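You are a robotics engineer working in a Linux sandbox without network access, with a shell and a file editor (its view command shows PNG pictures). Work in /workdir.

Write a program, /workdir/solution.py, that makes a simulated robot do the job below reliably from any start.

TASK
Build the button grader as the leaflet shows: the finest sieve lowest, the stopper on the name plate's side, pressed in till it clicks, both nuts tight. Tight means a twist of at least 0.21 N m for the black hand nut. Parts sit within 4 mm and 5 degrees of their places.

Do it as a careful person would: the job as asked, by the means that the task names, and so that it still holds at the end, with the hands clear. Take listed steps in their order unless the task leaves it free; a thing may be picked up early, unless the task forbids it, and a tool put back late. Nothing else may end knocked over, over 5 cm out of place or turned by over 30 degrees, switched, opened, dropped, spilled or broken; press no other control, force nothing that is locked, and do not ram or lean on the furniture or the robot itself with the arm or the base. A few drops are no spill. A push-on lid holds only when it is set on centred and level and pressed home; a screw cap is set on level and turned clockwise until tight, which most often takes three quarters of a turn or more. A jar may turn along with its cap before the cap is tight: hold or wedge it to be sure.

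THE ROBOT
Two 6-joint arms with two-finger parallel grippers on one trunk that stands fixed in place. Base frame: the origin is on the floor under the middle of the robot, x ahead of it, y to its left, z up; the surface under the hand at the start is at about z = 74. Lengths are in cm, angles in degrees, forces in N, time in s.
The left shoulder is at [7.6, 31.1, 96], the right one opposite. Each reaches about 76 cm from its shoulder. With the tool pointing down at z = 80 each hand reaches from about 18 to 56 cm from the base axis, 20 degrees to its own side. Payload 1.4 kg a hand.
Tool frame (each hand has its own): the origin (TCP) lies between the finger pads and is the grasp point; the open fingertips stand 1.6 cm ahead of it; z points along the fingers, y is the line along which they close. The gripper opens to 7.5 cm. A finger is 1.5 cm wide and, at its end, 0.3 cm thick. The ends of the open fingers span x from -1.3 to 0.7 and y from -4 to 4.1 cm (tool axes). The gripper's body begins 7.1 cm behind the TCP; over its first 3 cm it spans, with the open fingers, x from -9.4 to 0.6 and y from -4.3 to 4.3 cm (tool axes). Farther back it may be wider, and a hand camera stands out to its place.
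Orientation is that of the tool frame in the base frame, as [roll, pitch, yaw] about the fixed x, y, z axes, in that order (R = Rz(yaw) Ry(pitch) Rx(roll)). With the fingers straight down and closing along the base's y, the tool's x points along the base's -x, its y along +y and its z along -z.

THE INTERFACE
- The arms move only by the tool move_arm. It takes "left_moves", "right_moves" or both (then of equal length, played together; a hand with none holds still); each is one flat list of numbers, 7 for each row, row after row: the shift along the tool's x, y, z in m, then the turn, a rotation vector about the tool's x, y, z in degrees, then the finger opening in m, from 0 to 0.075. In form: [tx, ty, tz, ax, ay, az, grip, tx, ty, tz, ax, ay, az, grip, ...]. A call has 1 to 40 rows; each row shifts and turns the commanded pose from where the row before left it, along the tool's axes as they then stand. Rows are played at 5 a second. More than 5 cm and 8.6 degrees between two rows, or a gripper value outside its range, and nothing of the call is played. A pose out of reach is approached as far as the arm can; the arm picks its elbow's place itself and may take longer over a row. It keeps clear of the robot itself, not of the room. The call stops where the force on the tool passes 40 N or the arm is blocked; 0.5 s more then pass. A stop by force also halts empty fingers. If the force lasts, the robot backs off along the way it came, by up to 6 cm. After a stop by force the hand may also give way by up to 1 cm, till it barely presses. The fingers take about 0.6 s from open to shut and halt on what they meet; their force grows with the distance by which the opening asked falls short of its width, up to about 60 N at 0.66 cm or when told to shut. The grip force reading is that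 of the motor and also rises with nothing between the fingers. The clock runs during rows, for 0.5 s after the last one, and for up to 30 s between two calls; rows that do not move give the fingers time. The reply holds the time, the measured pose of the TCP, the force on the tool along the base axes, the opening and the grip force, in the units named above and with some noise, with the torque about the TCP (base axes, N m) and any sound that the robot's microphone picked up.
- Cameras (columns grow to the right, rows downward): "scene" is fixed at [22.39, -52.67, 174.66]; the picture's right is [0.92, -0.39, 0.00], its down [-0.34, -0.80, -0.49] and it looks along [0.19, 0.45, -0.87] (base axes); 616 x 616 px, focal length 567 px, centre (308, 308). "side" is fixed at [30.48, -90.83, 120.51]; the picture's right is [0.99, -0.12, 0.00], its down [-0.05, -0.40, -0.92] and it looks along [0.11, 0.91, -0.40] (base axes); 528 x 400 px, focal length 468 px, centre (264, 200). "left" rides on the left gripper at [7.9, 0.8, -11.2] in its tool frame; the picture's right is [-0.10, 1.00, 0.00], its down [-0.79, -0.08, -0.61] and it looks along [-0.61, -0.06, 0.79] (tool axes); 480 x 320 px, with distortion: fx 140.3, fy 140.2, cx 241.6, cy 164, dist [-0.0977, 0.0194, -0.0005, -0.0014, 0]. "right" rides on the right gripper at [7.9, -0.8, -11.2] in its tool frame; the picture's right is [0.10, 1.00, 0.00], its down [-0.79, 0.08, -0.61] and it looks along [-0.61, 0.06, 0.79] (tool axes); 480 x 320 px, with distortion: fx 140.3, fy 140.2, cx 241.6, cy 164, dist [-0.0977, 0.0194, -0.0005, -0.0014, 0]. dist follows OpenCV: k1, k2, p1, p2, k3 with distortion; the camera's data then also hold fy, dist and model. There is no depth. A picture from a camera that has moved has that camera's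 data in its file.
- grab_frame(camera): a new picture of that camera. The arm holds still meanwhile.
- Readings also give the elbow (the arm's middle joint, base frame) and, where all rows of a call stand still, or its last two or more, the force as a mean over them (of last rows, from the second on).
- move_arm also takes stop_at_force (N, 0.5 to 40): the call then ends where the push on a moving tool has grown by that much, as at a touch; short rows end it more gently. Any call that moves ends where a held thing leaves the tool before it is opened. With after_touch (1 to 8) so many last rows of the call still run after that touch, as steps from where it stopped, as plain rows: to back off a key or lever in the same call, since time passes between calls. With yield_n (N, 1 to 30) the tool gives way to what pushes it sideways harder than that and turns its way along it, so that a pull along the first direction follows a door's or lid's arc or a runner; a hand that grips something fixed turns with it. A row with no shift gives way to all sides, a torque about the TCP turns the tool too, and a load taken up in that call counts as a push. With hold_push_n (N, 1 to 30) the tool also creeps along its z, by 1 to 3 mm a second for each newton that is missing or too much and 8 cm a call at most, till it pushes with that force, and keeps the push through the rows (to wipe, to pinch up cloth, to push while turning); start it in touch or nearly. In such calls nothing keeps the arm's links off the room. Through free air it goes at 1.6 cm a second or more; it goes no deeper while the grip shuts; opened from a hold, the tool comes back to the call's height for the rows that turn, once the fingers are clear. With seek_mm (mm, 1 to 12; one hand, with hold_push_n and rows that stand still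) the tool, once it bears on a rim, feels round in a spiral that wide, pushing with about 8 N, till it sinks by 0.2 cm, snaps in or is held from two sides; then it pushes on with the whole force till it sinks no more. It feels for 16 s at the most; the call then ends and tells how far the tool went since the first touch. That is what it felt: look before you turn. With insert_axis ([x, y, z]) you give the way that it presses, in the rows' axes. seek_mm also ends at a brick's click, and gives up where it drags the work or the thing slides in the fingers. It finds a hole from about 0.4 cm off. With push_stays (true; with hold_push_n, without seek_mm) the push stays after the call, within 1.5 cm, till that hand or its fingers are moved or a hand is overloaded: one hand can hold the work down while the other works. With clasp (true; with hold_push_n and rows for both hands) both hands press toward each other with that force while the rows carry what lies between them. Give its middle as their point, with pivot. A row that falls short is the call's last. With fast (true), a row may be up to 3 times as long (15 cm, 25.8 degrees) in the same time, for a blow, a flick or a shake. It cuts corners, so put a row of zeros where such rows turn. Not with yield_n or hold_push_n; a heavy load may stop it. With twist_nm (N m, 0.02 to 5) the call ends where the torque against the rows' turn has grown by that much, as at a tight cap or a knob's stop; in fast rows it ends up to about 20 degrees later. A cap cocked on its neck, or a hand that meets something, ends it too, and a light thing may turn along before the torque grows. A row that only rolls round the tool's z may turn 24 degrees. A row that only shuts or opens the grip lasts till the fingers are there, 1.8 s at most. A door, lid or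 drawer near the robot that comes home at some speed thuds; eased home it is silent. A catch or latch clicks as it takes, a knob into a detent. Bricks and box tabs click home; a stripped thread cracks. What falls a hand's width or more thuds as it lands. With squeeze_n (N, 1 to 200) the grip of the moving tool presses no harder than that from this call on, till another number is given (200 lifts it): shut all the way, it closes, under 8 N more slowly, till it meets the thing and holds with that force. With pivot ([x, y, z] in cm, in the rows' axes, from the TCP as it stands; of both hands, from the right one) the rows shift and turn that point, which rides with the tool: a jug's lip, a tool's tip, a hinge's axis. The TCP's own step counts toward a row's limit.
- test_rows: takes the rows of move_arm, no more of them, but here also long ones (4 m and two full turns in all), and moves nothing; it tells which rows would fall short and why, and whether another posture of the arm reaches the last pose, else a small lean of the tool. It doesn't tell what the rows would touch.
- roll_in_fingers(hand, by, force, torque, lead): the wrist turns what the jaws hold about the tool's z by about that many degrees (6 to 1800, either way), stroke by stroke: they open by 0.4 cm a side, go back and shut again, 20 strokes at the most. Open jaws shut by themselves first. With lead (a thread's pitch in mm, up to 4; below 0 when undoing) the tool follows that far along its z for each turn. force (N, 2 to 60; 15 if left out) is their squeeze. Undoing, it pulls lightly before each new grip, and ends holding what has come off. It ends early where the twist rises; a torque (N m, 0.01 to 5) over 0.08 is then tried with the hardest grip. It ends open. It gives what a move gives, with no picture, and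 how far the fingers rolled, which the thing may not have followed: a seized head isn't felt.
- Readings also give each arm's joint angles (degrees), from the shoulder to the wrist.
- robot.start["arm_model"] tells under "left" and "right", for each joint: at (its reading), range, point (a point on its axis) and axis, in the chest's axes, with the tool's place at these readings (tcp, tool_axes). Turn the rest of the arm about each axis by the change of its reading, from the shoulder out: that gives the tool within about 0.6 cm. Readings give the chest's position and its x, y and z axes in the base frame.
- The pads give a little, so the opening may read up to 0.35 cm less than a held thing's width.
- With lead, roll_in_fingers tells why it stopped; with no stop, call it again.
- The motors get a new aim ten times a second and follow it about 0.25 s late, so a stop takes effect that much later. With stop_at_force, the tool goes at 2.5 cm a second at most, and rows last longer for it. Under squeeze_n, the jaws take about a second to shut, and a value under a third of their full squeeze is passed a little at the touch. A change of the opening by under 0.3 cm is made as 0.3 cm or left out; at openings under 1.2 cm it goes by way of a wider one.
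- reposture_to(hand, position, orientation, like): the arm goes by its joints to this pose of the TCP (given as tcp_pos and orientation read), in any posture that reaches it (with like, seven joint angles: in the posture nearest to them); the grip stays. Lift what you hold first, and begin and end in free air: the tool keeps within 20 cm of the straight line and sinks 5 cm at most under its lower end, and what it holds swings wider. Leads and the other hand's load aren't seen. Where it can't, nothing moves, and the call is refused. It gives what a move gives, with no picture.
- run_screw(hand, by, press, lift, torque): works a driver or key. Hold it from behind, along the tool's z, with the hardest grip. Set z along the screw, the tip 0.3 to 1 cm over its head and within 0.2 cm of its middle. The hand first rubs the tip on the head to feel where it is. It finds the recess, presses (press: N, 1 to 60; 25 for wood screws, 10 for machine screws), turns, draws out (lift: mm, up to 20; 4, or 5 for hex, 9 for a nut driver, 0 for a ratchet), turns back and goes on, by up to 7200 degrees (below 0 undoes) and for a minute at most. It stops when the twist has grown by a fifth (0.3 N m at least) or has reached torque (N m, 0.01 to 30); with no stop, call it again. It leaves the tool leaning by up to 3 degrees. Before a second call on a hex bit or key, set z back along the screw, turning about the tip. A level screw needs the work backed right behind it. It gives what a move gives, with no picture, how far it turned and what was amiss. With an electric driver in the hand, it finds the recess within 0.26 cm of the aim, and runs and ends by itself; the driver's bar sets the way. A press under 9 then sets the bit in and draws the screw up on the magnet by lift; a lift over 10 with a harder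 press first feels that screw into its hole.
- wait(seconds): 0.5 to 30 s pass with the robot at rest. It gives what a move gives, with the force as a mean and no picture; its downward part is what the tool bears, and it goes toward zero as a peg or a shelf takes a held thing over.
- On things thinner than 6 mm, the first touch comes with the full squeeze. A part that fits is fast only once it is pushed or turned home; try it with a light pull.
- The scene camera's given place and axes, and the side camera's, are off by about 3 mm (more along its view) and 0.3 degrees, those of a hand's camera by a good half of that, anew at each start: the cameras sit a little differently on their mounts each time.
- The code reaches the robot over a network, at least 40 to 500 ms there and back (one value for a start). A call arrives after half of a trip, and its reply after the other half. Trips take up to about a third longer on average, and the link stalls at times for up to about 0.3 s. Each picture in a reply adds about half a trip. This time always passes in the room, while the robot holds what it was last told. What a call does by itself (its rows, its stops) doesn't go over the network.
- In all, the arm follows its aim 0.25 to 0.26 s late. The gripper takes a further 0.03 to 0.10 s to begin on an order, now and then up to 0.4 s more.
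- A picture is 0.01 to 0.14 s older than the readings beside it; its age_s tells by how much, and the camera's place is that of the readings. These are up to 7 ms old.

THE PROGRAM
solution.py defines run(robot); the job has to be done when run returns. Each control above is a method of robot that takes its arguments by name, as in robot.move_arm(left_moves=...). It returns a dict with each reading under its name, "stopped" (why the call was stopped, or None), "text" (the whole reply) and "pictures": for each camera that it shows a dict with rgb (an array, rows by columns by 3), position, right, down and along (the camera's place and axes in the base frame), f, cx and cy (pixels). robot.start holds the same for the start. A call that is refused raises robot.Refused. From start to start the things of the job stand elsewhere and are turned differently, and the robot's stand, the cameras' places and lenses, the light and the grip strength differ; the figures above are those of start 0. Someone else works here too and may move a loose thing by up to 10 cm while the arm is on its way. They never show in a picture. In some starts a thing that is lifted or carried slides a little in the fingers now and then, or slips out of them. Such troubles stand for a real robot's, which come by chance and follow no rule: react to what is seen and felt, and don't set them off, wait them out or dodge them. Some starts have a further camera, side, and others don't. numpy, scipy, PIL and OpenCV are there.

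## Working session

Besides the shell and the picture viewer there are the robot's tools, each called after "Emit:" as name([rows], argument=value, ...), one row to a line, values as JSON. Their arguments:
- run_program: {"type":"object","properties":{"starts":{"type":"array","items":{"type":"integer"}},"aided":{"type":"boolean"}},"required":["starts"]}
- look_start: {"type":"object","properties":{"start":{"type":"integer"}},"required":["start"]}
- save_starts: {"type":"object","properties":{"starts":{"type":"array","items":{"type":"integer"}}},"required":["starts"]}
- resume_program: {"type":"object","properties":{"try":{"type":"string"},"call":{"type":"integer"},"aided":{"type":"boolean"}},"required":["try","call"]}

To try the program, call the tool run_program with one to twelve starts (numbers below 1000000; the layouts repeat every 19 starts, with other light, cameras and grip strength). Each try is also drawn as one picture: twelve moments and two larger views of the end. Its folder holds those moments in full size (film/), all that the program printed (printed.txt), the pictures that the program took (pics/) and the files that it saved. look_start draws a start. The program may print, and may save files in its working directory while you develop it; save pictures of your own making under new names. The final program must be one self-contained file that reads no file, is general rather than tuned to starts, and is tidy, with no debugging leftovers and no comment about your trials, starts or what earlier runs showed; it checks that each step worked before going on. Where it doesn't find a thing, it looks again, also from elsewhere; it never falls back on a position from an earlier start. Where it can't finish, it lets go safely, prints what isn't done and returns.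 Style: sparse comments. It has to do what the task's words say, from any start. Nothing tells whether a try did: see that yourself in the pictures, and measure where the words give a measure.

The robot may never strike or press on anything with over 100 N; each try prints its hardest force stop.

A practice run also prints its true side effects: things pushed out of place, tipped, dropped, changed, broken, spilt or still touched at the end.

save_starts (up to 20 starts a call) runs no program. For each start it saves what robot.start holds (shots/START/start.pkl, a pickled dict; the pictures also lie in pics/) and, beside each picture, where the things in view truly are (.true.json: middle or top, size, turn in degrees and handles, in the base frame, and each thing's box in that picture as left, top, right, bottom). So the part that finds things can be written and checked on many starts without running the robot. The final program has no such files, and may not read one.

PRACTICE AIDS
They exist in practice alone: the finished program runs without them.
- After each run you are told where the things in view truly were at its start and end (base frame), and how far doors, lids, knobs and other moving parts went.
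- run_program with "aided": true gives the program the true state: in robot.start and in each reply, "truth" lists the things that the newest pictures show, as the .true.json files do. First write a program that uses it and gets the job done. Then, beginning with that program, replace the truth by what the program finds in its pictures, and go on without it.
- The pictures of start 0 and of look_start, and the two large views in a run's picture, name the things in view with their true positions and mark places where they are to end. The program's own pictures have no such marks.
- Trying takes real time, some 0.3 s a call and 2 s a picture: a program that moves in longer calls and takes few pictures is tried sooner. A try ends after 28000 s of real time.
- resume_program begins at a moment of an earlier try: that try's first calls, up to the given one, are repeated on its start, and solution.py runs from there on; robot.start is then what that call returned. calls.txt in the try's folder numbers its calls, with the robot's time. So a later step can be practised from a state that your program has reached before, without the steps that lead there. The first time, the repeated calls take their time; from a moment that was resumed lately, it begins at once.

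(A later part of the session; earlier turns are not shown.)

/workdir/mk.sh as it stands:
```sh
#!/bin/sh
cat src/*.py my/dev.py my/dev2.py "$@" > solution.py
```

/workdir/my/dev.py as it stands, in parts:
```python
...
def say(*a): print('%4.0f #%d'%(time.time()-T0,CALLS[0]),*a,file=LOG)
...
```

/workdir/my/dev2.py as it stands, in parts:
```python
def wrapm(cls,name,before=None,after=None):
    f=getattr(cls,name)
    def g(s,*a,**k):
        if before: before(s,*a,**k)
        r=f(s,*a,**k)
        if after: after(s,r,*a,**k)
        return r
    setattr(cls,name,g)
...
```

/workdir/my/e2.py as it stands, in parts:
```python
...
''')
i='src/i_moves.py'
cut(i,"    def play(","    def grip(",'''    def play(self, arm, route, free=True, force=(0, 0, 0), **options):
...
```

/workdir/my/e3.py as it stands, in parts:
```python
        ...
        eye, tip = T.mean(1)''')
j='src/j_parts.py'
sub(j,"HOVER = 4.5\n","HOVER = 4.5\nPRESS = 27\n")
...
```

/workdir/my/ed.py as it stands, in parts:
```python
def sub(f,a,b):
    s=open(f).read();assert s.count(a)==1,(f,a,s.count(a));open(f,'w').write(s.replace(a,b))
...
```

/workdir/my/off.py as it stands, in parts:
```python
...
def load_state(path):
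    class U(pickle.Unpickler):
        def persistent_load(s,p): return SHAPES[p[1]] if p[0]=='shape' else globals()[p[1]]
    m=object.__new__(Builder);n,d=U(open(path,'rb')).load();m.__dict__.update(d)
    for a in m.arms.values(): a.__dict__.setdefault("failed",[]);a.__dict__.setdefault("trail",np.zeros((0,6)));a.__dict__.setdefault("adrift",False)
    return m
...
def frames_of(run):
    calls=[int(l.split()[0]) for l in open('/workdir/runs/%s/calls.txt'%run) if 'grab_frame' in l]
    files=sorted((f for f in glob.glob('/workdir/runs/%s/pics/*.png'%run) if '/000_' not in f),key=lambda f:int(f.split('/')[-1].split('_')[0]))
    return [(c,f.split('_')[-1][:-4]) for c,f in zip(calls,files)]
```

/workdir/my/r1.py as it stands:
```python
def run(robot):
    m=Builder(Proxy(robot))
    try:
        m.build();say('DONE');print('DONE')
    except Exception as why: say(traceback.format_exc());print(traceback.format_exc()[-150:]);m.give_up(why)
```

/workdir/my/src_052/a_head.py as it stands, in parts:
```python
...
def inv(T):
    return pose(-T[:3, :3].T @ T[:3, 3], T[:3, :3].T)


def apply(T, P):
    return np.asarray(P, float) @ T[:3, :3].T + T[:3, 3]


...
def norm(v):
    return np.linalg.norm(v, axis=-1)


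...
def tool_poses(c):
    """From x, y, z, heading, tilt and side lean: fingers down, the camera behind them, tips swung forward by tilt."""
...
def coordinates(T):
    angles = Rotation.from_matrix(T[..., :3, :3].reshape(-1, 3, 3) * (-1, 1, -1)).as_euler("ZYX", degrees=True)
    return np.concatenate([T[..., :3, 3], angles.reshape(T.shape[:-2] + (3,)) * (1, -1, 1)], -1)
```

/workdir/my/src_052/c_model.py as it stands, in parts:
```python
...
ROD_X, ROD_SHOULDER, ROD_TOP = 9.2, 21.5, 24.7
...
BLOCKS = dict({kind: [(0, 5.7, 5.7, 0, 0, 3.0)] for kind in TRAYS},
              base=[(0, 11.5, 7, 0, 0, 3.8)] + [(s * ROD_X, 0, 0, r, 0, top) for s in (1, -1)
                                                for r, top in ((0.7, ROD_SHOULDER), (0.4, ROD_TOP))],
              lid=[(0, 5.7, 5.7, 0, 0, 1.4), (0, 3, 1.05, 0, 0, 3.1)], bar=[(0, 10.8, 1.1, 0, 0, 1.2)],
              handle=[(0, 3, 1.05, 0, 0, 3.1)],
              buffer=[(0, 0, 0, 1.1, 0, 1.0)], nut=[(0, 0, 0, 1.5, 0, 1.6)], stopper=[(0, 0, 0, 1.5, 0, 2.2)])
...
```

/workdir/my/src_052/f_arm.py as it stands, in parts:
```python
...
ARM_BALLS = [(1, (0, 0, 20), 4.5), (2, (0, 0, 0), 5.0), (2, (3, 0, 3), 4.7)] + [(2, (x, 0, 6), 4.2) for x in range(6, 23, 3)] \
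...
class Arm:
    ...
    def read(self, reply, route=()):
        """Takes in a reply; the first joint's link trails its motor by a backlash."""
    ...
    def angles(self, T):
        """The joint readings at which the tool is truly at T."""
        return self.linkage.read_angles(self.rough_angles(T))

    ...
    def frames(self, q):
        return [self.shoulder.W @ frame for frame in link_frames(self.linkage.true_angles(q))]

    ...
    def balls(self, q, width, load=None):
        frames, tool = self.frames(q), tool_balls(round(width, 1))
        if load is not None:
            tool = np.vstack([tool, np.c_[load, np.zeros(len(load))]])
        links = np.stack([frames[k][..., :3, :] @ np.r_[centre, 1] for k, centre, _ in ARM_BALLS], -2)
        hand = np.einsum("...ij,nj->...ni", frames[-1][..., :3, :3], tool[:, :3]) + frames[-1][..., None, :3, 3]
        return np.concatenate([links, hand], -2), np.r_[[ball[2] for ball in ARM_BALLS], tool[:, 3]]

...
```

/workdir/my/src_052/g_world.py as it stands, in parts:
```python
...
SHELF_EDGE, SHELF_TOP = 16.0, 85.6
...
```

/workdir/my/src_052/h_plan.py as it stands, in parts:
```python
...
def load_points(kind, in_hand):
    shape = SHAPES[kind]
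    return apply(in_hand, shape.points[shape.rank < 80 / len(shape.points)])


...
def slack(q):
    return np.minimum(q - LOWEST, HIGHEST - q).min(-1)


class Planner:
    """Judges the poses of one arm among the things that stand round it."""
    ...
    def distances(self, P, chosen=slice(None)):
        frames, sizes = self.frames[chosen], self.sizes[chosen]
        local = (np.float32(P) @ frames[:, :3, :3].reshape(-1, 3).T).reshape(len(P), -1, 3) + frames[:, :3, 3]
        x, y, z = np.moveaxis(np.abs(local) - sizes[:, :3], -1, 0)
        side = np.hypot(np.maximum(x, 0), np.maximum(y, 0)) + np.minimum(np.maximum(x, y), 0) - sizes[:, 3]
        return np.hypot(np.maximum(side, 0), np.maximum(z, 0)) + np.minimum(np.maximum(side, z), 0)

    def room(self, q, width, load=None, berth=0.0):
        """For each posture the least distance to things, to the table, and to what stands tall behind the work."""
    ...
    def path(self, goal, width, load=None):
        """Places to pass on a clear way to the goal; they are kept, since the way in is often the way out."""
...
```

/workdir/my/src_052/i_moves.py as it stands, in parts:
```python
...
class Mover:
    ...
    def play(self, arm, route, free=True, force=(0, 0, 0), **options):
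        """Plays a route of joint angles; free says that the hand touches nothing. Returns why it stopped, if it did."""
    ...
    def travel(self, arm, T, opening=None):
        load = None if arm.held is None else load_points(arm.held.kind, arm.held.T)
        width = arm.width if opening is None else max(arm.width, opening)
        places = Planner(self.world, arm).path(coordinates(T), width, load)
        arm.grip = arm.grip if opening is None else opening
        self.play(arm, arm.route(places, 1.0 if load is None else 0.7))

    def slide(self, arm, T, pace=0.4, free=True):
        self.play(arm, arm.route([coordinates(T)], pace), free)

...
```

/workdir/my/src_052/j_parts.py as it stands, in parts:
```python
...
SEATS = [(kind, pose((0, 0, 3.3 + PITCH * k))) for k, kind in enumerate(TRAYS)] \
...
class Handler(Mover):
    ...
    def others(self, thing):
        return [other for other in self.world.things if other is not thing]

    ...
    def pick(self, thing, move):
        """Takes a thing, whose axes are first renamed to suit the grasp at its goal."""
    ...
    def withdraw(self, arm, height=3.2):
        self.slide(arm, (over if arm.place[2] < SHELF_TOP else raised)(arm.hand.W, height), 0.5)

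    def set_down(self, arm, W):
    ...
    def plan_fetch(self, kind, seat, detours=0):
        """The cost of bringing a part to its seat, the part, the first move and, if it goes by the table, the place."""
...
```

```bash
cd /workdir && cat my/ed.py && python3 - <<'EOF'
import sys; sys.path.insert(0,'my')
from ed import sub
sub('src/i_moves.py','''        load = None if arm.held is None else load_points(arm.held.kind, arm.held.T)
        width = arm.width if opening is None else max(arm.width, opening)
        places = Planner(self.world, arm).path(coordinates(T), width, load)
        arm.grip = arm.grip if opening is None else opening
        self.play(arm, arm.route(places, 1.0 if load is None else 0.7))
''','''        """Goes round things to a pose; the fingers take their new opening where they are first clear."""
        load = None if arm.held is None else load_points(arm.held.kind, arm.held.T)
        planner = Planner(self.world, arm)
        route = arm.route(planner.path(coordinates(T), max(arm.width, opening or 0), load), 1.0 if load is None else 0.7)
        if opening is not None:
            q = np.array([arm.linkage.q] + route)
            gaps = np.min([planner.room(q, width)[0] for width in np.linspace(arm.width, opening, 3)], 0)
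            clear = np.argmax(np.minimum(gaps, 1.0))
            if clear:
                self.play(arm, route[:clear])
            arm.grip, route = opening, route[clear:]
        self.play(arm, route)
''')
sub('src/j_parts.py','''        self.slide(arm, (over if arm.place[2] < SHELF_TOP else raised)(arm.hand.W, height), 0.5)
''','''        """Draws the hand up, and tips it as far as it must to stay within the joints' range."""
        place = coordinates((over if arm.place[2] < SHELF_TOP else raised)(arm.hand.W, height))
        T = tool_poses(place + np.outer((0, 3, -3, 6, -6, 9, -9, 12), (0, 0, 0, 0, 1, 0)))
        self.slide(arm, T[np.argmax(np.minimum(slack(arm.angles(T)), 0))], 0.5)
''')
EOF
cat my/dev.py | head -150; cat my/dev2.py
```

```text
def sub(f,a,b):
    s=open(f).read();assert s.count(a)==1,(f,a,s.count(a));open(f,'w').write(s.replace(a,b))
def cut(f,a,b,new):
    s=open(f).read();i=s.index(a);j=s.index(b,i) if b else len(s);open(f,'w').write(s[:i]+new+s[j:])

# ---- dev hooks
import pickle, time, traceback, os
np.set_printoptions(precision=2,suppress=True,linewidth=200)
LOG=open('log.txt','a',buffering=1);T0=time.time();CALLS=[0]
def say(*a): print('%4.0f #%d'%(time.time()-T0,CALLS[0]),*a,file=LOG)
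def draw(e,k=2):
    im=cv2.resize(e.view.rgb[:,:,::-1].astype(np.uint8),None,fx=k,fy=k,interpolation=cv2.INTER_CUBIC)
    if len(e.owner):
        W=np.array([b.W for b in e.bodies])[e.owner];uv=e.view.project(np.einsum('nij,nj->ni',W[:,:3,:3],e.local)+W[:,:3,3])
        for u,h in zip(uv,e.match): cv2.circle(im,tuple(int(round(((x+.5)*k-.5)*16)) for x in u),10,(0,255,0) if h>.5 else (0,255,255) if h>.15 else (0,0,255),-1,cv2.LINE_AA,4)
    return im
NAME={'grader base':'base','white catch pan':'white','wooden lid':'lid','cross bar':'bar','rubber buffer':'buffer','orange stopper':'stopper','black hand nut':'nut'}
class Proxy:
    def __init__(s,r): s.r=r;s.start=r.start;s.Refused=r.Refused;s.truth=None
    def __getattr__(s,n):
        f=getattr(s.r,n)
        def g(**k):
            CALLS[0]+=1;o=f(**k)
            if o.get('truth'): s.truth=o['truth']
            if o.get('stopped'): say('STOPPED',o['stopped'])
            for l in o.get('text','').split('\n'):
                if n!='grab_frame' and not l.startswith(('clock','left_','right_','chest','left joints','right joints')): say('TEXT',l)
            return o
        return g
_look=World.look
def look(s,*n,**k):
    r=_look(s,*n,**k)
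    if s.things and s.table is not None:
        for name,e in zip(n,s.belief.edges): cv2.imwrite('o%04d_%s.jpg'%(CALLS[0],name),draw(e),[cv2.IMWRITE_JPEG_QUALITY,88])
    return r
World.look=look
def true_rel(m,kind,near=None):
    """true centre of a thing in the true base's frame, yaw against the base, tilt"""
    tr=m.robot.truth or [];T=[t for t in tr if NAME.get(t['name'],t['name'].split()[0])==kind and 'box' not in t['name']]
    b=[t for t in tr if t['name']=='grader base']
    if b: m.tb=flat(*b[0]['centre'][:2],TABLE,b[0]['yaw'])
    if not T or not hasattr(m,'tb'): return None
    t=min(T,key=lambda t:norm(np.array(t['centre'])-near)) if near is not None else T[0]
    return apply(inv(m.tb),t['centre']),round(wrap(t['yaw']-yaw_of(m.tb)),1),t.get('tilt')
def save_state(m,name):
    r=m.robot;m.robot=m.world.robot=None;v=m.world.views;m.world.views=v[-2:];e=m.belief.edges;m.belief.edges=None
    ids={id(s):k for k,s in SHAPES.items()}
    class P(pickle.Pickler):
        def persistent_id(s,o):
            if id(o) in ids: return ('shape',ids[id(o)])
            if isinstance(o,type) and globals().get(o.__name__) is o and o.__module__==Body.__module__: return ('class',o.__name__)
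        def reducer_override(s,o):
            if type(o).__module__==Body.__module__ and not isinstance(o,(type,tuple)) and hasattr(o,'__dict__'): return (object.__new__,(type(o),),o.__dict__)
            return NotImplemented
    try: P(open(name+'.pkl','wb')).dump((CALLS[0],m.__dict__))
    except Exception as x: say('save failed',x)
    m.robot=m.world.robot=r;m.world.views=v;m.belief.edges=e;say('STATE',name)
def load_state(cls,robot,path):
    class U(pickle.Unpickler):
        def persistent_load(s,p): return SHAPES[p[1]] if p[0]=='shape' else globals()[p[1]]
    m=object.__new__(cls);CALLS[0],d=U(open(path,'rb')).load();m.__dict__.update(d);m.robot=m.world.robot=robot
    for a in m.arms.values(): a.__dict__.setdefault("trail",np.zeros((0,6)));a.__dict__.setdefault("adrift",False)
    return m
def wrapm(cls,name,before=None,after=None):
    f=getattr(cls,name)
    def g(s,*a,**k):
        if before: before(s,*a,**k)
        r=f(s,*a,**k)
        if after: after(s,r,*a,**k)
        return r
    setattr(cls,name,g)
def xy(T): return np.r_[T[:2,3],yaw_of(T)].round(1)
def tr(s,th):
    t=true_rel(s,th.kind,th.W[:3,3]+(0,0,th.shape.middle[2]))
    return '' if t is None else 'TRUE %s %s %s'%(t[0]-(0,0,th.shape.middle[2]),t[1],t[2])
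def a_sight(s,r,arm,th,sigma,*c):
    rel=untwist(inv(s.base.W)@th.W) if th is not s.base else xy(th.W)
    say('  sight',th.kind,r.round(),'rel',rel,tr(s,th) if th is not s.base else xy(getattr(s,'tb',np.eye(4))),'hand' if arm.held is th else '', untwist(s.T0@th.T) if arm.held is th and hasattr(s,'T0') else '')
    if th is s.base: true_rel(s,'base')
wrapm(Handler,'sight',None,a_sight)
def b_pick(s,th,m): s.T0=m.place.T;say('pick',th.kind,xy(th.W),m.arm.name,'%.1f'%m.cost,m.pick.family)
wrapm(Handler,'pick',b_pick)
wrapm(Handler,'set_down',lambda s,a,W:say('set_down',xy(W)))
wrapm(Handler,'enter',lambda s,a,W:say('enter'),lambda s,r,a,W:(say('entered'),save_state(s,'in%d'%len(s.built))))
wrapm(Handler,'let_go',lambda s,a,p:say('let_go'))
wrapm(Handler,'best_detour',None,lambda s,r,*a:say('detour',a[0].kind,'%.1f'%r[0]))
wrapm(Hauler,'plan_pulls',None,lambda s,r,b:say('pulls',PULLS[r[0]].round().tolist(),r[1][0],r[1][-1],s.top_cost(r[1][[0,-1]])))
wrapm(Hauler,'pull',None,lambda s,r,p,w:say('pulled',r,'wanted',w[-1],'got',xy(s.base.W)))
wrapm(Builder,'step',lambda s:(save_state(s,'step%d'%len(s.built)+('_%d'%s.setbacks if s.setbacks else '')),say('==',(SEATS+[('end',)])[len(s.built)][0])))
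wrapm(Builder,'turn',None,lambda s,r,a,n,g,x,y,*p,**k:k.get('free') or say('  turn %.0f %.0f'%(x,y),a.torque,'lag',a.lag-a.lead[:,0],'h %.2f'%(n.W[2,3]-97.7)))
wrapm(Mover,'grip',None,lambda s,r,a,o,*k:o or say('  width',a.width))
wrapm(Handler,'check_hold',None,lambda s,r,arm,*a,**k:a_sight(s,r,arm,arm.held,0))
wrapm(Handler,'wiggle',lambda s,*a:say('wiggle'))
wrapm(Handler,'nest',lambda s,a,W:say('nest'),lambda s,r,a,W:say('nested'))
def b_reach(s,*a,**k): s.c0=CALLS[0]
def a_reach(s,r,arm,T,*a,**k): say('    reach',CALLS[0]-s.c0,'err',(arm.hand.W-T)[:3,3],'lead',*arm.lead.T)
wrapm(Mover,'reach',b_reach,a_reach)
def show_stack(s):
    t={x['name'].split()[0]:x for x in (s.robot.truth or []) if 'box' not in x['name']}
    if 'grader' not in t: return
    b=t['grader'];W=flat(*b['centre'][:2],TABLE,b['yaw']);n=[{'lid':'wooden'}.get(x.kind,x.kind) for x in s.built if x.kind in TRAYS+('lid',)]
    say('  stack true',xy(W),*[apply(inv(W),t[k]['centre'])[:2].round(1) for k in n if k in t],'est',*[(x.T[:2,3]-s.middle()).round(2) for x in s.built[:7]])
wrapm(Hauler,'pull',None,lambda s,*a:show_stack(s))
wrapm(Handler,'centre',lambda s,*a:show_stack(s),lambda s,*a:show_stack(s))
wrapm(Handler,'centre',lambda s,*a:save_state(s,"cen%d"%CALLS[0]))
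def all_true(s):
    s.robot.grab_frame(camera='scene')
    say('  truth',*['%s %s %s/%s;'%(t['name'].split()[-1] if 'sieve' not in t['name'] else t['name'].split()[0],np.round(t['centre'],1).tolist(),t['yaw'],t.get('tilt')) for t in (s.robot.truth or []) if 'box' not in t['name'] and (t.get('tilt') or 0)>4])
_init=Trouble.__init__
def _t(s,*a): say('TROUBLE',*a);Exception.__init__(s,*a)
Trouble.__init__=_t
wrapm(Builder,'recover',lambda s:(save_state(s,'rec%d'%CALLS[0]),say('recover')))
wrapm(World,'search',None,lambda s,r,k,*c:say('search',[x for x in KIT if len(s.all(x))<KIT[x]]))
wrapm(World,'free_fit',None,lambda s,r,k,*a:say('free_fit',k,'%.1f'%r.score,xy(r.thing.W),'z %.1f lean %.0f'%(r.thing.W[2,3],lean_of(r.thing.W))))
wrapm(Builder,'true_up',lambda s:show_stack(s),lambda s,r:show_stack(s))
wrapm(Hauler,'set_aside',lambda s,t,w:say('set_aside',t.kind))
```

```bash
cd /workdir && cat >> my/dev2.py <<'EOF'
def b_wd(s,arm,height=3.2): s.wd=arm.place
def a_wd(s,r,arm,height=3.2):
    d=arm.place-s.wd
    if d[2]<height-0.7 or abs(d[4])>2.2: say('WITHDRAW',height,d,'slack %.1f'%slack(arm.linkage.q))
wrapm(Handler,'withdraw',b_wd,a_wd)
def b_tv(s,arm,T,opening=None): s.tv=(CALLS[0],arm.place,arm.width)
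def a_tv(s,r,arm,T,opening=None):
    if CALLS[0]-s.tv[0]>1 and opening is not None: say('TRAVEL calls',CALLS[0]-s.tv[0],'from',s.tv[1],s.tv[2],'to',opening)
    if norm((arm.hand.W-T)[:3,3])>1.5: say('TRAVEL off',(arm.hand.W-T)[:3,3],'slack %.1f'%slack(arm.linkage.q))
wrapm(Mover,'travel',b_tv,a_tv)
EOF
./mk.sh my/r1.py && python3 -c "import solution"; rm -f log.txt
```

```text
(no output)
```

Emit:
run_program(starts=[126,145,164,183,123,128], aided=true)

```text
start 126: the program ran to its end; ended at 1506 s after 742 calls; force stops 0; side effects: none; picture: runs/056_start126/film.png
truly, at the start (base frame, cm): grader base middle [48.7, 6.1, 86.4], turned -83.0 degrees; white catch pan middle [55.7, 46.4, 75.5], turned 11.0 degrees; red sieve middle [60.6, -18.3, 75.5], turned 0.0 degrees; yellow sieve middle [37.2, 26.0, 75.5], turned -89.0 degrees; green sieve middle [60.7, -33.7, 75.5], turned -139.0 degrees; blue sieve middle [37.0, 43.0, 75.5], turned 70.0 degrees; black sieve middle [40.3, -19.1, 75.5], turned -102.0 degrees; wooden lid middle [57.0, 27.7, 75.5], turned -78.0 degrees; cross bar middle [31.0, 0.4, 74.6], turned -99.0 degrees; rubber buffer middle [33.8, -35.7, 74.5], turned -12.0 degrees; rubber buffer middle [52.4, -46.4, 74.5], turned -98.0 degrees; orange stopper middle [65.1, 2.8, 75.1], turned -9.0 degrees; black hand nut middle [34.1, -31.0, 74.8], turned 111.0 degrees; black hand nut middle [46.1, -38.0, 74.8], turned 54.0 degrees
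truly, at the end (base frame, cm): grader base middle [40.9, -15.0, 86.4], turned -104.0 degrees; white catch pan middle [40.9, -15.0, 78.8], turned -104.0 degrees; red sieve middle [41.0, -14.9, 81.3], turned 76.0 degrees; yellow sieve middle [41.1, -14.8, 83.8], turned 166.0 degrees; green sieve middle [41.1, -14.9, 86.3], turned -104.0 degrees; blue sieve middle [41.0, -14.9, 88.8], turned -14.0 degrees; black sieve middle [41.0, -14.9, 91.3], turned -104.0 degrees; wooden lid middle [41.0, -14.8, 93.8], turned -104.0 degrees; cross bar middle [40.9, -14.9, 96.1], turned -104.0 degrees; rubber buffer middle [43.3, -6.0, 97.2], turned 99.0 degrees; rubber buffer middle [38.6, -23.9, 97.2], turned -12.0 degrees; orange stopper middle [38.1, -14.1, 93.9], turned -73.0 degrees; black hand nut middle [43.2, -6.0, 98.5], turned 154.0 degrees; black hand nut middle [38.6, -23.9, 98.5], turned 106.0 degrees
DONE

start 145: the program ran to its end; ended at 1441 s after 621 calls; force stops 0; side effects: none; picture: runs/056_start145/film.png
truly, at the start (base frame, cm): grader base middle [48.7, 6.1, 86.4], turned -83.0 degrees; white catch pan middle [55.7, 46.4, 75.5], turned 11.0 degrees; red sieve middle [60.6, -18.3, 75.5], turned 0.0 degrees; yellow sieve middle [37.3, 26.0, 75.5], turned -90.0 degrees; green sieve middle [60.7, -33.7, 75.5], turned -139.0 degrees; blue sieve middle [37.0, 43.0, 75.5], turned 70.0 degrees; black sieve middle [40.3, -19.1, 75.5], turned -102.0 degrees; wooden lid middle [57.0, 27.7, 75.5], turned -78.0 degrees; cross bar middle [31.0, 0.4, 74.6], turned -99.0 degrees; rubber buffer middle [33.8, -35.7, 74.5], turned -12.0 degrees; rubber buffer middle [52.3, -46.4, 74.5], turned -98.0 degrees; orange stopper middle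 [65.1, 2.8, 75.1], turned -9.0 degrees; black hand nut middle [34.1, -31.0, 74.8], turned 110.0 degrees; black hand nut middle [46.1, -38.0, 74.8], turned 54.0 degrees
truly, at the end (base frame, cm): grader base middle [40.8, -4.4, 86.4], turned -104.0 degrees; white catch pan middle [40.8, -4.3, 78.8], turned -104.0 degrees; red sieve middle [40.8, -4.3, 81.3], turned 76.0 degrees; yellow sieve middle [40.9, -4.3, 83.8], turned 166.0 degrees; green sieve middle [40.9, -4.3, 86.3], turned -103.0 degrees; blue sieve middle [40.8, -4.3, 88.8], turned -13.0 degrees; black sieve middle [40.8, -4.3, 91.3], turned -104.0 degrees; wooden lid middle [40.7, -4.3, 93.8], turned -104.0 degrees; cross bar middle [40.8, -4.3, 96.1], turned -104.0 degrees; rubber buffer middle [42.9, 4.5, 97.2], turned 128.0 degrees; rubber buffer middle [38.5, -13.3, 97.2], turned -10.0 degrees; orange stopper middle [37.8, -3.6, 93.9], turned -62.0 degrees; black hand nut middle [43.0, 4.6, 98.5], turned 131.0 degrees; black hand nut middle [38.6, -13.3, 98.5], turned 113.0 degrees
DONE

start 164: the program ran to its end; ended at 1464 s after 714 calls; force stops 0; side effects: none; picture: runs/056_start164/film.png
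truly, at the start (base frame, cm): grader base middle [48.7, 6.1, 86.4], turned -83.0 degrees; white catch pan middle [55.7, 46.4, 75.5], turned 11.0 degrees; red sieve middle [60.6, -18.3, 75.5], turned 0.0 degrees; yellow sieve middle [37.3, 26.0, 75.5], turned -90.0 degrees; green sieve middle [60.7, -33.7, 75.5], turned -139.0 degrees; blue sieve middle [37.0, 43.0, 75.5], turned 70.0 degrees; black sieve middle [40.3, -19.1, 75.5], turned -102.0 degrees; wooden lid middle [57.0, 27.7, 75.5], turned -78.0 degrees; cross bar middle [31.0, 0.4, 74.6], turned -99.0 degrees; rubber buffer middle [33.8, -35.7, 74.5], turned -12.0 degrees; rubber buffer middle [52.3, -46.4, 74.5], turned -98.0 degrees; orange stopper middle [65.1, 2.8, 75.1], turned -9.0 degrees; black hand nut middle [34.1, -31.0, 74.8], turned 110.0 degrees; black hand nut middle [46.1, -38.0, 74.8], turned 54.0 degrees
truly, at the end (base frame, cm): grader base middle [42.7, -17.2, 86.4], turned -98.0 degrees; white catch pan middle [42.7, -17.1, 78.8], turned -98.0 degrees; red sieve middle [42.7, -17.1, 81.3], turned 82.0 degrees; yellow sieve middle [42.8, -17.1, 83.8], turned 172.0 degrees; green sieve middle [42.8, -17.2, 86.3], turned -98.0 degrees; blue sieve middle [42.8, -17.3, 88.8], turned -8.0 degrees; black sieve middle [42.8, -17.3, 91.3], turned -98.0 degrees; wooden lid middle [42.7, -17.4, 93.8], turned -98.0 degrees; cross bar middle [42.6, -17.2, 96.1], turned -98.0 degrees; rubber buffer middle [43.9, -8.1, 97.2], turned 105.0 degrees; rubber buffer middle [41.4, -26.3, 97.2], turned -2.0 degrees; orange stopper middle [39.7, -17.0, 93.9], turned -77.0 degrees; black hand nut middle [43.9, -8.1, 98.5], turned 93.0 degrees; black hand nut middle [41.5, -26.3, 98.5], turned 97.0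 degrees
Setback: the white is not where it was
DONE

start 183: the program ran to its end; ended at 1517 s after 760 calls; force stops 0; side effects: none; picture: runs/056_start183/film.png
truly, at the start (base frame, cm): grader base middle [48.7, 6.1, 86.4], turned -83.0 degrees; white catch pan middle [55.7, 46.4, 75.5], turned 11.0 degrees; red sieve middle [60.6, -18.3, 75.5], turned 0.0 degrees; yellow sieve middle [37.3, 26.0, 75.5], turned -90.0 degrees; green sieve middle [60.7, -33.7, 75.5], turned -139.0 degrees; blue sieve middle [37.0, 43.0, 75.5], turned 70.0 degrees; black sieve middle [40.3, -19.1, 75.5], turned -102.0 degrees; wooden lid middle [57.0, 27.7, 75.5], turned -78.0 degrees; cross bar middle [31.0, 0.4, 74.6], turned -99.0 degrees; rubber buffer middle [33.8, -35.7, 74.5], turned -12.0 degrees; rubber buffer middle [52.3, -46.4, 74.5], turned -98.0 degrees; orange stopper middle [65.1, 2.8, 75.1], turned -9.0 degrees; black hand nut middle [34.1, -31.0, 74.8], turned 110.0 degrees; black hand nut middle [46.1, -38.0, 74.8], turned 54.0 degrees
truly, at the end (base frame, cm): grader base middle [39.3, -12.5, 86.4], turned -104.0 degrees; white catch pan middle [39.3, -12.4, 78.8], turned -104.0 degrees; red sieve middle [39.3, -12.3, 81.3], turned 77.0 degrees; yellow sieve middle [39.4, -12.3, 83.8], turned 167.0 degrees; green sieve middle [39.3, -12.4, 86.3], turned -103.0 degrees; blue sieve middle [39.3, -12.5, 88.8], turned -13.0 degrees; black sieve middle [39.2, -12.5, 91.3], turned -103.0 degrees; wooden lid middle [39.2, -12.5, 93.8], turned -104.0 degrees; cross bar middle [39.3, -12.4, 96.1], turned -104.0 degrees; rubber buffer middle [41.4, -3.5, 97.2], turned 124.0 degrees; rubber buffer middle [37.0, -21.4, 97.2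], turned -1.0 degrees; orange stopper middle [36.3, -11.8, 93.9], turned -72.0 degrees; black hand nut middle [41.5, -3.5, 98.5], turned 166.0 degrees; black hand nut middle [37.1, -21.4, 98.5], turned 106.0 degrees
Setback: the yellow is not where it was
DONE

start 123: the program ran to its end; ended at 1603 s after 745 calls; force stops 0; side effects: none; picture: runs/056_start123/film.png
truly, at the start (base frame, cm): grader base middle [44.2, 13.7, 86.4], turned -83.0 degrees; white catch pan middle [60.6, 53.7, 75.5], turned -43.0 degrees; red sieve middle [47.1, -7.4, 75.5], turned -89.0 degrees; yellow sieve middle [31.9, 34.6, 75.5], turned -105.0 degrees; green sieve middle [55.6, -24.9, 75.5], turned -144.0 degrees; blue sieve middle [28.1, 54.1, 75.5], turned -54.0 degrees; black sieve middle [33.0, -6.8, 75.5], turned -85.0 degrees; wooden lid middle [48.9, 35.6, 75.5], turned -100.0 degrees; cross bar middle [25.4, 17.3, 74.6], turned 136.0 degrees; rubber buffer middle [32.7, 6.0, 74.5], turned 12.0 degrees; rubber buffer middle [20.9, -15.0, 74.5], turned -85.0 degrees; orange stopper middle [21.8, 1.4, 75.1], turned 156.0 degrees; black hand nut middle [56.2, -2.8, 74.8], turned -99.0 degrees; black hand nut middle [42.8, -36.1, 74.8], turned 149.0 degrees
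truly, at the end (base frame, cm): grader base middle [42.1, 15.6, 86.4], turned -73.0 degrees; white catch pan middle [42.0, 15.6, 78.8], turned -163.0 degrees; red sieve middle [42.0, 15.6, 81.3], turned -163.0 degrees; yellow sieve middle [42.1, 15.6, 83.8], turned -163.0 degrees; green sieve middle [42.2, 15.7, 86.3], turned -73.0 degrees; blue sieve middle [42.2, 15.7, 88.8], turned -163.0 degrees; black sieve middle [42.2, 15.6, 91.3], turned -73.0 degrees; wooden lid middle [42.2, 15.5, 93.8], turned -73.0 degrees; cross bar middle [42.1, 15.6, 96.1], turned 108.0 degrees; rubber buffer middle [44.8, 6.8, 97.2], turned -9.0 degrees; rubber buffer middle [39.3, 24.3, 97.2], turned 10.0 degrees; orange stopper middle [39.3, 14.6, 93.9], turned -136.0 degrees; black hand nut middle [44.8, 6.8, 98.5], turned -44.0 degrees; black hand nut middle [39.3, 24.4, 98.5], turned -112.0 degrees
Setback: an arm touched something
DONE

start 128: the program ran to its end; ended at 1566 s after 786 calls; force stops 0; side effects: none; picture: runs/056_start128/film.png
truly, at the start (base frame, cm): grader base middle [51.9, 5.6, 86.4], turned -91.0 degrees; white catch pan middle [63.2, 44.8, 75.5], turned -40.0 degrees; red sieve middle [61.8, -13.9, 75.5], turned 83.0 degrees; yellow sieve middle [38.2, 29.0, 75.5], turned 80.0 degrees; green sieve middle [66.6, -40.4, 75.5], turned -103.0 degrees; blue sieve middle [44.6, 44.8, 75.5], turned -10.0 degrees; black sieve middle [36.5, -18.8, 75.5], turned -41.0 degrees; wooden lid middle [57.3, 26.1, 75.5], turned -99.0 degrees; cross bar middle [33.9, 9.9, 74.6], turned -74.0 degrees; rubber buffer middle [31.3, -45.1, 74.5], turned 53.0 degrees; rubber buffer middle [51.1, -26.5, 74.5], turned 136.0 degrees; orange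 stopper middle [37.4, -5.1, 75.1], turned -168.0 degrees; black hand nut middle [43.9, -31.1, 74.8], turned 62.0 degrees; black hand nut middle [47.1, -41.9, 74.8], turned -134.0 degrees
truly, at the end (base frame, cm): grader base middle [43.8, 2.0, 86.4], turned -88.0 degrees; white catch pan middle [43.8, 2.0, 78.8], turned -88.0 degrees; red sieve middle [43.7, 2.0, 81.3], turned 92.0 degrees; yellow sieve middle [43.8, 1.9, 83.8], turned 2.0 degrees; green sieve middle [43.8, 1.9, 86.3], turned 2.0 degrees; blue sieve middle [43.9, 1.8, 88.8], turned -88.0 degrees; black sieve middle [44.0, 1.9, 91.3], turned 2.0 degrees; wooden lid middle [43.9, 2.0, 93.8], turned -88.0 degrees; cross bar middle [43.7, 2.0, 96.1], turned -88.0 degrees; rubber buffer middle [43.3, 11.2, 97.2], turned 102.0 degrees; rubber buffer middle [44.1, -7.2, 97.2], turned -151.0 degrees; orange stopper middle [40.9, 1.8, 93.9], turned 143.0 degrees; black hand nut middle [44.1, -7.2, 98.5], turned 107.0 degrees; black hand nut middle [43.4, 11.2, 98.5], turned -18.0 degrees
Setback: the stopper is not where it was
DONE
```

```bash
cd /workdir; for d in runs/056_*; do echo == $d; grep -E "WITHDRAW|TRAVEL|TROUBLE|TEXT .*(leant|reach)" $d/log.txt | cut -c1-220; done; grep -n -B14 -A8 "touched something" runs/056_start123/log.txt | grep -v "reach\|STATE" | cut -c1-260
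```

```text
== runs/056_start123
 260 #224 TRAVEL calls 2 from [ 38.77  13.88  96.13 -83.1   20.23   0.23] 2.44 to 4.2
 318 #266 TRAVEL calls 2 from [ 36.43  28.66  82.42 -52.56  62.37  -0.02] 3.36 to 7.5
 416 #357 TRAVEL calls 2 from [ 23.87 -42.11 100.42  -4.93   8.41  -0.24] 4.4 to 4.2
 523 #472 TRAVEL calls 2 from [ 38.71  24.64 101.8  108.1  -15.06   1.47] 3.84 to 4.8
 531 #483 TEXT the left forearm leant on something, up to 5 N
 531 #483 TROUBLE an arm touched something
 590 #537 WITHDRAW 3.2 [ 0.05  0.11  3.78 -0.31  5.9   0.98] slack 2.0
== runs/056_start126
 502 #403 WITHDRAW 3.2 [ 0.03  0.14  3.32 -0.55  3.17  0.34] slack 11.1
 511 #415 WITHDRAW 4.0 [-0.22  0.14  3.12 -0.07 -0.91  0.18] slack 19.5
 523 #427 TRAVEL calls 2 from [ 23.93 -42.09  99.87  -4.75   7.45   0.43] 3.38 to 4.8
 857 #676 WITHDRAW 3.2 [-0.06  0.17  3.17  0.2   2.6   0.43] slack 3.7
== runs/056_start128
 309 #268 TROUBLE the stopper is not where it was
 637 #581 WITHDRAW 3.2 [-0.14  0.18  3.31  0.31  2.47  0.59] slack 0.5
== runs/056_start145
  96 #65 WITHDRAW 4.0 [-0.25 -0.11  3.14  0.16 -0.99 -0.43] slack 19.1
 387 #311 TRAVEL calls 2 from [ 24.31 -42.37 100.11  -5.27   7.36  -0.05] 3.38 to 4.8
 719 #551 WITHDRAW 3.2 [-0.05 -0.08  3.17  0.81  2.81 -0.64] slack 8.5
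== runs/056_start164
  59 #32 TROUBLE the white is not where it was
 124 #91 WITHDRAW 3.2 [-0.33 -0.22  2.47 -0.35 -0.52  1.05] slack 30.1
 405 #339 TRAVEL calls 2 from [ 23.85 -41.97  99.99  -4.58   7.48   0.71] 3.37 to 4.2
 412 #349 WITHDRAW 4.0 [-0.13 -0.09  2.84 -0.04 -0.76  0.14] slack 13.8
 777 #629 WITHDRAW 3.2 [-0.01  0.21  3.38  0.03  8.54  0.56] slack 1.7
== runs/056_start183
  96 #69 WITHDRAW 4.0 [-0.29 -0.12  2.55  0.3  -1.49 -0.72] slack 18.1
 124 #89 TROUBLE the yellow is not where it was
 441 #383 TRAVEL calls 2 from [ 23.87 -41.88 100.04  -4.94   7.53   0.55] 3.38 to 4.8
298- 514 #463 entered
300- 516 #466   sight buffer [26. 16.] rel [-9.24 -0.09 22.62 -0.3   0.51  0.17] TRUE [-9.23 -0.1  22.7 ] 83.0 1 hand [ 0.08  0.04  0.02  0.84  0.62 -0.11]
301- 516 #466 let_go
302- 519 #470   sight buffer [62. 44.] rel [-9.26 -0.09 22.66 -0.25  0.47  0.17] TRUE [-9.23 -0.1  22.7 ] 83.0 0  
304- 519 #470 == nut
305- 520 #470 pick nut [56.  -2.4  0. ] left 3.5 35
306- 523 #472 TRAVEL calls 2 from [ 38.71  24.64 101.8  108.1  -15.06   1.47] 3.84 to 4.8
307- 524 #473   sight nut [64. 54.] rel [ 21.67   8.2   -0.04   0.03   0.05 -27.48] TRUE [21.65  8.23 -0.31] -26.0 0  
309- 526 #476   sight nut [66. 57.] rel [ 21.67   8.23  -0.04   0.03   0.05 -27.48] TRUE [21.65  8.23 -0.31] -26.0 0  
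311- 531 #483 TEXT the left forearm leant on something, up to 5 N
312: 531 #483 TROUBLE an arm touched something
314- 531 #483 recover
316- 537 #490 == nut
317- 539 #490 detour nut 2.0
318- 539 #490 pick nut [  56.1   -2.3 -100. ] right 0.3 25
319- 541 #492   sight nut [64. 49.] rel [22.25  8.21 -0.04  0.05  0.03 32.49] TRUE [22.28  8.24 -0.31] -27.0 0  
```

```bash
cd /workdir && sed -n 304,318p runs/056_start123/log.txt | cut -c1-260; ls runs/056_start123 | grep -E "o04(7|8)|rec|step1" ; sed -n 470,492p runs/056_start123/calls.txt | tr '\n' ';'; echo; grep -h "leant" runs/0[3-5]*/log.txt | cut -c1-150 | head -20; grep -l "leant" runs/0[3-5]*/log.txt; cat my/off.py
```

```text
 519 #470 == nut
 520 #470 pick nut [56.  -2.4  0. ] left 3.5 35
 523 #472 TRAVEL calls 2 from [ 38.71  24.64 101.8  108.1  -15.06   1.47] 3.84 to 4.8
 524 #473   sight nut [64. 54.] rel [ 21.67   8.2   -0.04   0.03   0.05 -27.48] TRUE [21.65  8.23 -0.31] -26.0 0  
 525 #475     reach 2 err [-0.04 -0.01 -0.13] lead [ 0.02 -0.51  0.7  -0.68  0.01  0.35] [0.24 0.8  0.41 0.23 0.26 0.31]
 526 #476   sight nut [66. 57.] rel [ 21.67   8.23  -0.04   0.03   0.05 -27.48] TRUE [21.65  8.23 -0.31] -26.0 0  
 530 #482     reach 6 err [ 0.28 -0.2   0.41] lead [ 0.02  0.17  0.93 -0.55  0.1   0.25] [0.24 0.84 0.49 0.23 0.26 0.34]
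 531 #483 TEXT the left forearm leant on something, up to 5 N
 531 #483 TROUBLE an arm touched something
 531 #483 STATE rec483
 531 #483 recover
 537 #490 STATE step11_1
 537 #490 == nut
 539 #490 detour nut 2.0
 539 #490 pick nut [  56.1   -2.3 -100. ] right 0.3 25
o0470_left.jpg
o0470_scene.jpg
o0473_left.jpg
o0476_left.jpg
o0486_left.jpg
rec483.pkl
step1.pkl
step10.pkl
step11.pkl
step11_1.pkl
step12.pkl
step13.pkl
470 832.0 s grab_frame;471 842.5 s move_arm;472 845.0 s move_arm;473 845.2 s grab_frame;474 847.2 s move_arm;475 848.3 s move_arm;476 848.4 s grab_frame;477 850.3 s move_arm;478 851.4 s move_arm;479 852.4 s move_arm;480 853.4 s move_arm;481 854.5 s move_arm;482 855.5 s move_arm;483 857.0 s move_arm;484 858.9 s move_arm;485 860.5 s move_arm;486 860.6 s grab_frame;487 870.7 s move_arm;488 872.2 s move_arm;489 873.3 s wait;490 874.1 s reposture_to;491 883.0 s move_arm;492 883.1 s grab_frame;
 733 #272 TEXT the left forearm leant on something, up to 13 N
 734 #273 TEXT the left forearm leant on something, up to 12 N
 734 #274 TEXT the left forearm leant on something, up to 10 N
 735 #275 TEXT the left forearm leant on something, up to 7 N
 736 #276 TEXT the left forearm leant on something, up to 12 N
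 737 #277 TEXT the left forearm leant on something, up to 13 N
 738 #278 TEXT the left forearm leant on something, up to 12 N
 739 #279 TEXT the left forearm leant on something, up to 11 N
 740 #280 TEXT the left forearm leant on something, up to 11 N
 779 #294 TEXT the left forearm leant on something, up to 14 N
 780 #295 TEXT the left forearm leant on something, up to 14 N
 781 #296 TEXT the left forearm leant on something, up to 15 N
 782 #297 TEXT the left forearm leant on something, up to 12 N
 782 #298 TEXT the left forearm leant on something, up to 14 N
 783 #299 TEXT the left forearm leant on something, up to 14 N
 784 #300 TEXT the left forearm leant on something, up to 12 N
 785 #301 TEXT the left forearm leant on something, up to 12 N
 786 #302 TEXT the left forearm leant on something, up to 12 N
 811 #311 TEXT the left forearm leant on something, up to 7 N
 812 #312 TEXT the left forearm leant on something, up to 5 N
runs/030_start12/log.txt
runs/032_start9/log.txt
runs/033_start11/log.txt
runs/033_start16/log.txt
runs/034_start14/log.txt
runs/056_start123/log.txt
import pickle,time,sys,glob,json
for f in sorted(glob.glob('/workdir/src/*.py')): exec(compile(open(f).read(),f,'exec'))
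np.set_printoptions(precision=2,suppress=True,linewidth=170)
NAME={'grader base':'base','white catch pan':'white','wooden lid':'lid','cross bar':'bar','rubber buffer':'buffer','orange stopper':'stopper','black hand nut':'nut'}
def true_things(truths):
    o={}
    for truth in truths:
      for t in truth:
        k=NAME.get(t['name'],t['name'].split()[0])
        if k in SHAPES and 'box' not in t['name']: o[(k,tuple(t['centre']))]=Body(flat(*t['centre'][:2],TABLE,t['yaw']),None,k)
    return list(o.values())
def draw(e,k=2):
    im=cv2.resize(e.view.rgb[:,:,::-1].astype(np.uint8),None,fx=k,fy=k,interpolation=cv2.INTER_CUBIC)
    if len(e.owner):
      W=np.array([b.W for b in e.bodies])[e.owner];uv=e.view.project(np.einsum('nij,nj->ni',W[:,:3,:3],e.local)+W[:,:3,3])
      for u,h in zip(uv,e.match):
        cv2.circle(im,tuple(int(round(((x+.5)*k-.5)*16)) for x in u),12,(0,255,0) if h>.5 else (0,255,255) if h>.15 else (0,0,255),-1,cv2.LINE_AA,4)
    return im
def load(k,run='007'): return pickle.load(open('/workdir/runs/%s_start%d/log.pkl'%(run,k),'rb'))
def truth_builder(k):
    class Rb: start=pickle.load(open('/workdir/shots/%d/start.pkl'%k,'rb'))
    m=Builder(Rb);w=m.world;tr=[json.load(open(f)) for f in glob.glob('/workdir/shots/%d/pics/*.true.json'%k)]
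    w.things=true_things([t if isinstance(t,list) else t['things'] for t in tr])
    for b in w.things: w.belief.reset(b,FLAT)
    m.base=w.all('base')[0]
    return m
def load_state(path):
    class U(pickle.Unpickler):
        def persistent_load(s,p): return SHAPES[p[1]] if p[0]=='shape' else globals()[p[1]]
    m=object.__new__(Builder);n,d=U(open(path,'rb')).load();m.__dict__.update(d)
    for a in m.arms.values(): a.__dict__.setdefault("failed",[]);a.__dict__.setdefault("trail",np.zeros((0,6)));a.__dict__.setdefault("adrift",False)
    return m
def xy(T): return np.r_[T[:2,3],yaw_of(T)].round(1)
from PIL import Image
def picture(run,call,cam):
    calls=[int(l.split()[0]) for l in open('/workdir/runs/%s/calls.txt'%run) if 'grab_frame' in l]
    files=sorted((f for f in glob.glob('/workdir/runs/%s/pics/*.png'%run) if '/000_' not in f),key=lambda f:int(f.split('/')[-1].split('_')[0]))
    f=files[calls.index(call)][:-4];assert f.endswith(cam),f
    p=json.load(open(f+'.json'));p['rgb']=np.array(Image.open(f+'.png').convert('RGB'));return p
def put_arm(m,run,call,cam,width=None):
    """sets the arm to where it stood for that picture"""
    a=m.arms[cam];C=pose((7.9,0.8*a.side,-11.2),np.eye(3))
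    st=pickle.load(open('/workdir/shots/0/start.pkl','rb'));C=inv(read_pose(st,cam))@camera_pose(st['pictures'][cam])
    T=camera_pose(picture(run,call,cam))@inv(C)
    a.read({cam+'_tcp_pos':T[:3,3],cam+'_orientation':Rotation.from_matrix(T[:3,:3]).as_euler('xyz',degrees=True),cam+'_gripper_width':width or a.width,cam+'_torque':[0,0,0]})
def fake_look(m,run,call,cam,width=None):
    if cam in m.arms: put_arm(m,run,call,cam,width)
    class R:
        def grab_frame(camera): return {'pictures':{cam:picture(run,call,cam)}}
    m.world.robot=R
    return m.world.look(cam)
def frames_of(run):
    calls=[int(l.split()[0]) for l in open('/workdir/runs/%s/calls.txt'%run) if 'grab_frame' in l]
    files=sorted((f for f in glob.glob('/workdir/runs/%s/pics/*.png'%run) if '/000_' not in f),key=lambda f:int(f.split('/')[-1].split('_')[0]))
    return [(c,f.split('_')[-1][:-4]) for c,f in zip(calls,files)]
```

```bash
cd /workdir && export OMP_NUM_THREADS=1 OPENBLAS_NUM_THREADS=1 && cat > my/t27.py <<'EOF'
exec(open('/workdir/my/off.py').read())
m=load_state('/workdir/runs/056_start123/rec483.pkl');a=m.arms['left'];w=m.world
print(a.place,a.linkage.q,a.lag,a.width)
things=[t for t in w.things if t.parent is not a.hand]
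names=['shelf','sh','sh']+[t.kind+str(i) for t in things for i,b in enumerate(BLOCKS[t.kind])]
p=Planner(w,a,things,False)
c,r=a.balls(a.linkage.q,a.width)
d=p.distances(c)-r[:,None]
for i in range(len(ARM_BALLS)+3):
    print(i,ARM_BALLS[i] if i<len(ARM_BALLS) else '',c[i],names[d[i].argmin()],'%.2f'%d[i].min())
F=a.frames(a.linkage.q)
for t in things:
    if t.kind=='base':
        for s in (1,-1): print('rod top in forearm frame',apply(inv(F[2])@t.W,(s*ROD_X,0,ROD_TOP)))
    if t.kind=='bar':
        for s in (1,-1):
            for y in (1,-1): print('bar corner',apply(inv(F[2])@t.W,(s*10.8,1.1*y,1.2)))
    if t.kind=='lid':
        for s in (1,-1):
            for y in (1,-1): print('lid corner',apply(inv(F[2])@t.W,(s*5.7,5.7*y,1.35)))
EOF
python3 my/t27.py; ls runs/056_start123/film; python3 - <<'EOF'
exec(open('/workdir/my/off.py').read())
print([x for x in frames_of('056_start123') if 465<x[0]<495])
EOF
```

```text
[55.87 -2.67 76.5   0.08 35.94 -0.7 ] [-38.06  66.81  53.38  26.69  21.22 -34.04] [ 0.02  0.86  1.55 -0.35  0.04  0.25] 2.84
0 (1, (0, 0, 20), 4.5) [ 22.79  17.85 103.87] sh 9.72
1 (2, (0, 0, 0), 5.0) [ 27.44  14.24 106.38] stopper0 10.01
2 (2, (3, 0, 3), 4.7) [ 30.7   11.72 107.41] stopper0 9.60
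3 (2, (6, 0, 6), 4.2) [ 33.95   9.21 108.44] base2 9.98
4 (2, (9, 0, 6), 4.2) [ 36.01   7.67 106.9 ] base2 7.29
5 (2, (12, 0, 6), 4.2) [ 38.08   6.13 105.36] base2 4.80
6 (2, (15, 0, 6), 4.2) [ 40.14   4.59 103.82] base2 2.68
7 (2, (18, 0, 6), 4.2) [ 42.2    3.04 102.28] base2 1.35
8 (2, (21, 0, 6), 4.2) [ 44.26   1.5  100.74] buffer0 1.28
9 (2, (24.5, 0, 6), 4.8) [46.66 -0.3  98.94] bar0 1.84
10 (3, (3.7, 0, 0), 4.2) [48.17 -1.38 95.74] bar0 3.53
11 (3, (4, 0, 3.5), 4.2) [50.68 -3.33 97.23] bar0 6.29
12 (3, (7.4, 0, 3.5), 4.2) [52.07 -4.32 94.29] bar0 7.86
13 (3, (7.2, 0, 7.3), 3.6) [54.58 -6.29 96.37] bar0 11.41
14 (4, (0, 0, 0), 4.2) [49.68 -2.46 92.54] bar0 5.51
15  [52.4  -2.51 88.79] base1 8.36
16  [50.64 -2.47 91.22] bar0 7.18
17  [48.14 -2.5  86.32] base1 7.99
rod top in forearm frame [19.29  4.55  2.53]
rod top in forearm frame [ 6.49 15.12 -5.39]
lid corner [22.29 11.07 -1.73]
lid corner [16.56  1.75 -4.96]
lid corner [14.35 17.64 -6.62]
lid corner [ 8.63  8.32 -9.85]
bar corner [21.99  4.66  1.74]
bar corner [20.9   2.85  1.15]
bar corner [ 6.84 16.89 -7.61]
bar corner [ 5.75 15.08 -8.21]
00_0s.png
01_153s.png
02_353s.png
03_440s.png
04_565s.png
05_675s.png
06_817s.png
07_1046s.png
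08_1302s.png
09_1521s.png
10_1581s.png
11_1603s.png
[(466, 'left'), (469, 'left'), (470, 'scene'), (473, 'left'), (476, 'left'), (486, 'left'), (492, 'right'), (494, 'right')]
```

```bash
cd /workdir && nproc && export OMP_NUM_THREADS=1 OPENBLAS_NUM_THREADS=1 && cat > my/t28.py <<'EOF'
exec(open('/workdir/my/off.py').read())
from multiprocessing import Pool
OLD=list(ARM_BALLS);NEW=[(k,(c[0],0,5.8),4.7) if k==2 and r==4.2 else (k,c,r) for k,c,r in OLD]
def f(p):
    out=[]
    for B in (OLD,NEW):
        ARM_BALLS[:]=B
        m=load_state(p);kind,seat=SEATS[len(m.built)]
        try:
            c,t,mv,W=m.plan_fetch(kind,seat);out.append((round(float(c),1),mv.arm and mv.arm.name,W is not None))
        except Exception as e: out.append((-1,str(e),0))
    return p.split('/')[-2:],kind,out
files=[p for r in ('051','052','056') for n in (7,8,9,10,11,12) for p in sorted(glob.glob('/workdir/runs/%s_*/step%d.pkl'%(r,n)))]
with Pool(4) as P:
    n=0
    for r in P.imap(f,files):
        n+=1
        if abs(r[2][0][0]-r[2][1][0])>0.8 or r[2][0][1:]!=r[2][1][1:]: print(r,flush=True)
print(n)
EOF
timeout 560 python3 my/t28.py
```

```text
2
180
```

```bash
cd /workdir && export OMP_NUM_THREADS=1 OPENBLAS_NUM_THREADS=1 && cat > my/t29.py <<'EOF'
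exec(open('/workdir/my/off.py').read())
OLD=list(ARM_BALLS);NEW=[(k,(c[0],0,5.8),4.7) if k==2 and r==4.2 else (k,c,r) for k,c,r in OLD]
for p in ('056_start123/step11','056_start126/step7','052_start100/step9'):
  for B in (OLD,NEW):
    ARM_BALLS[:]=B
    m=load_state('/workdir/runs/%s.pkl'%p);kind,seat=SEATS[len(m.built)]
    c,t,mv,W=m.plan_fetch(kind,seat);T=t.W@mv.pick.T;a=mv.arm
    pl=Planner(m.world,a,m.others(t),False);cc,r=a.balls(a.angles(T),4.8);d=(pl.distances(cc).min(1)-r)
    print(p,'%.1f'%c,a.name,coordinates(T),W is None,d[:15].round(1))
EOF
python3 my/t29.py
```

```text
056_start123/step11 3.5 left [55.29 -2.38 76.1   0.   35.05  0.  ] True [ 9.7 10.2  9.8 10.1  7.4  4.9  2.7  1.4  1.2  1.7  3.4  6.2  7.7 11.2  5.4]
056_start123/step11 3.7 left [55.3  -2.5  76.1  10.01 35.05 -0.01] True [10.2  8.7  8.6  8.6  6.1  3.8  2.1  1.4  1.7  3.2  4.8  7.6  8.9 12.5  6.5]
056_start126/step7 9.0 left [ 64.77   2.62  76.75 -20.06  40.09   0.1 ] False [11.7 17.2 19.7 18.  16.1 14.5 13.2 12.4 12.1 11.7 12.7 13.9 14.9 17.1 13.6]
056_start126/step7 9.0 left [ 64.77   2.62  76.75 -20.06  40.09   0.1 ] False [11.7 17.2 19.7 17.5 15.6 14.  12.7 11.9 11.6 11.7 12.7 13.9 14.9 17.1 13.6]
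052_start100/step9 1.1 right [ 44.58 -10.31  75.9   26.76  20.05   0.03] True [ 7.5 13.3 16.5 20.  17.5 15.1 12.8 10.6  8.8  6.7  6.7  6.6  5.7  6.1  7. ]
052_start100/step9 1.1 right [ 44.58 -10.31  75.9   26.76  20.05   0.03] True [ 7.5 13.3 16.5 19.5 17.  14.6 12.3 10.1  8.3  6.7  6.7  6.6  5.7  6.1  7. ]
```

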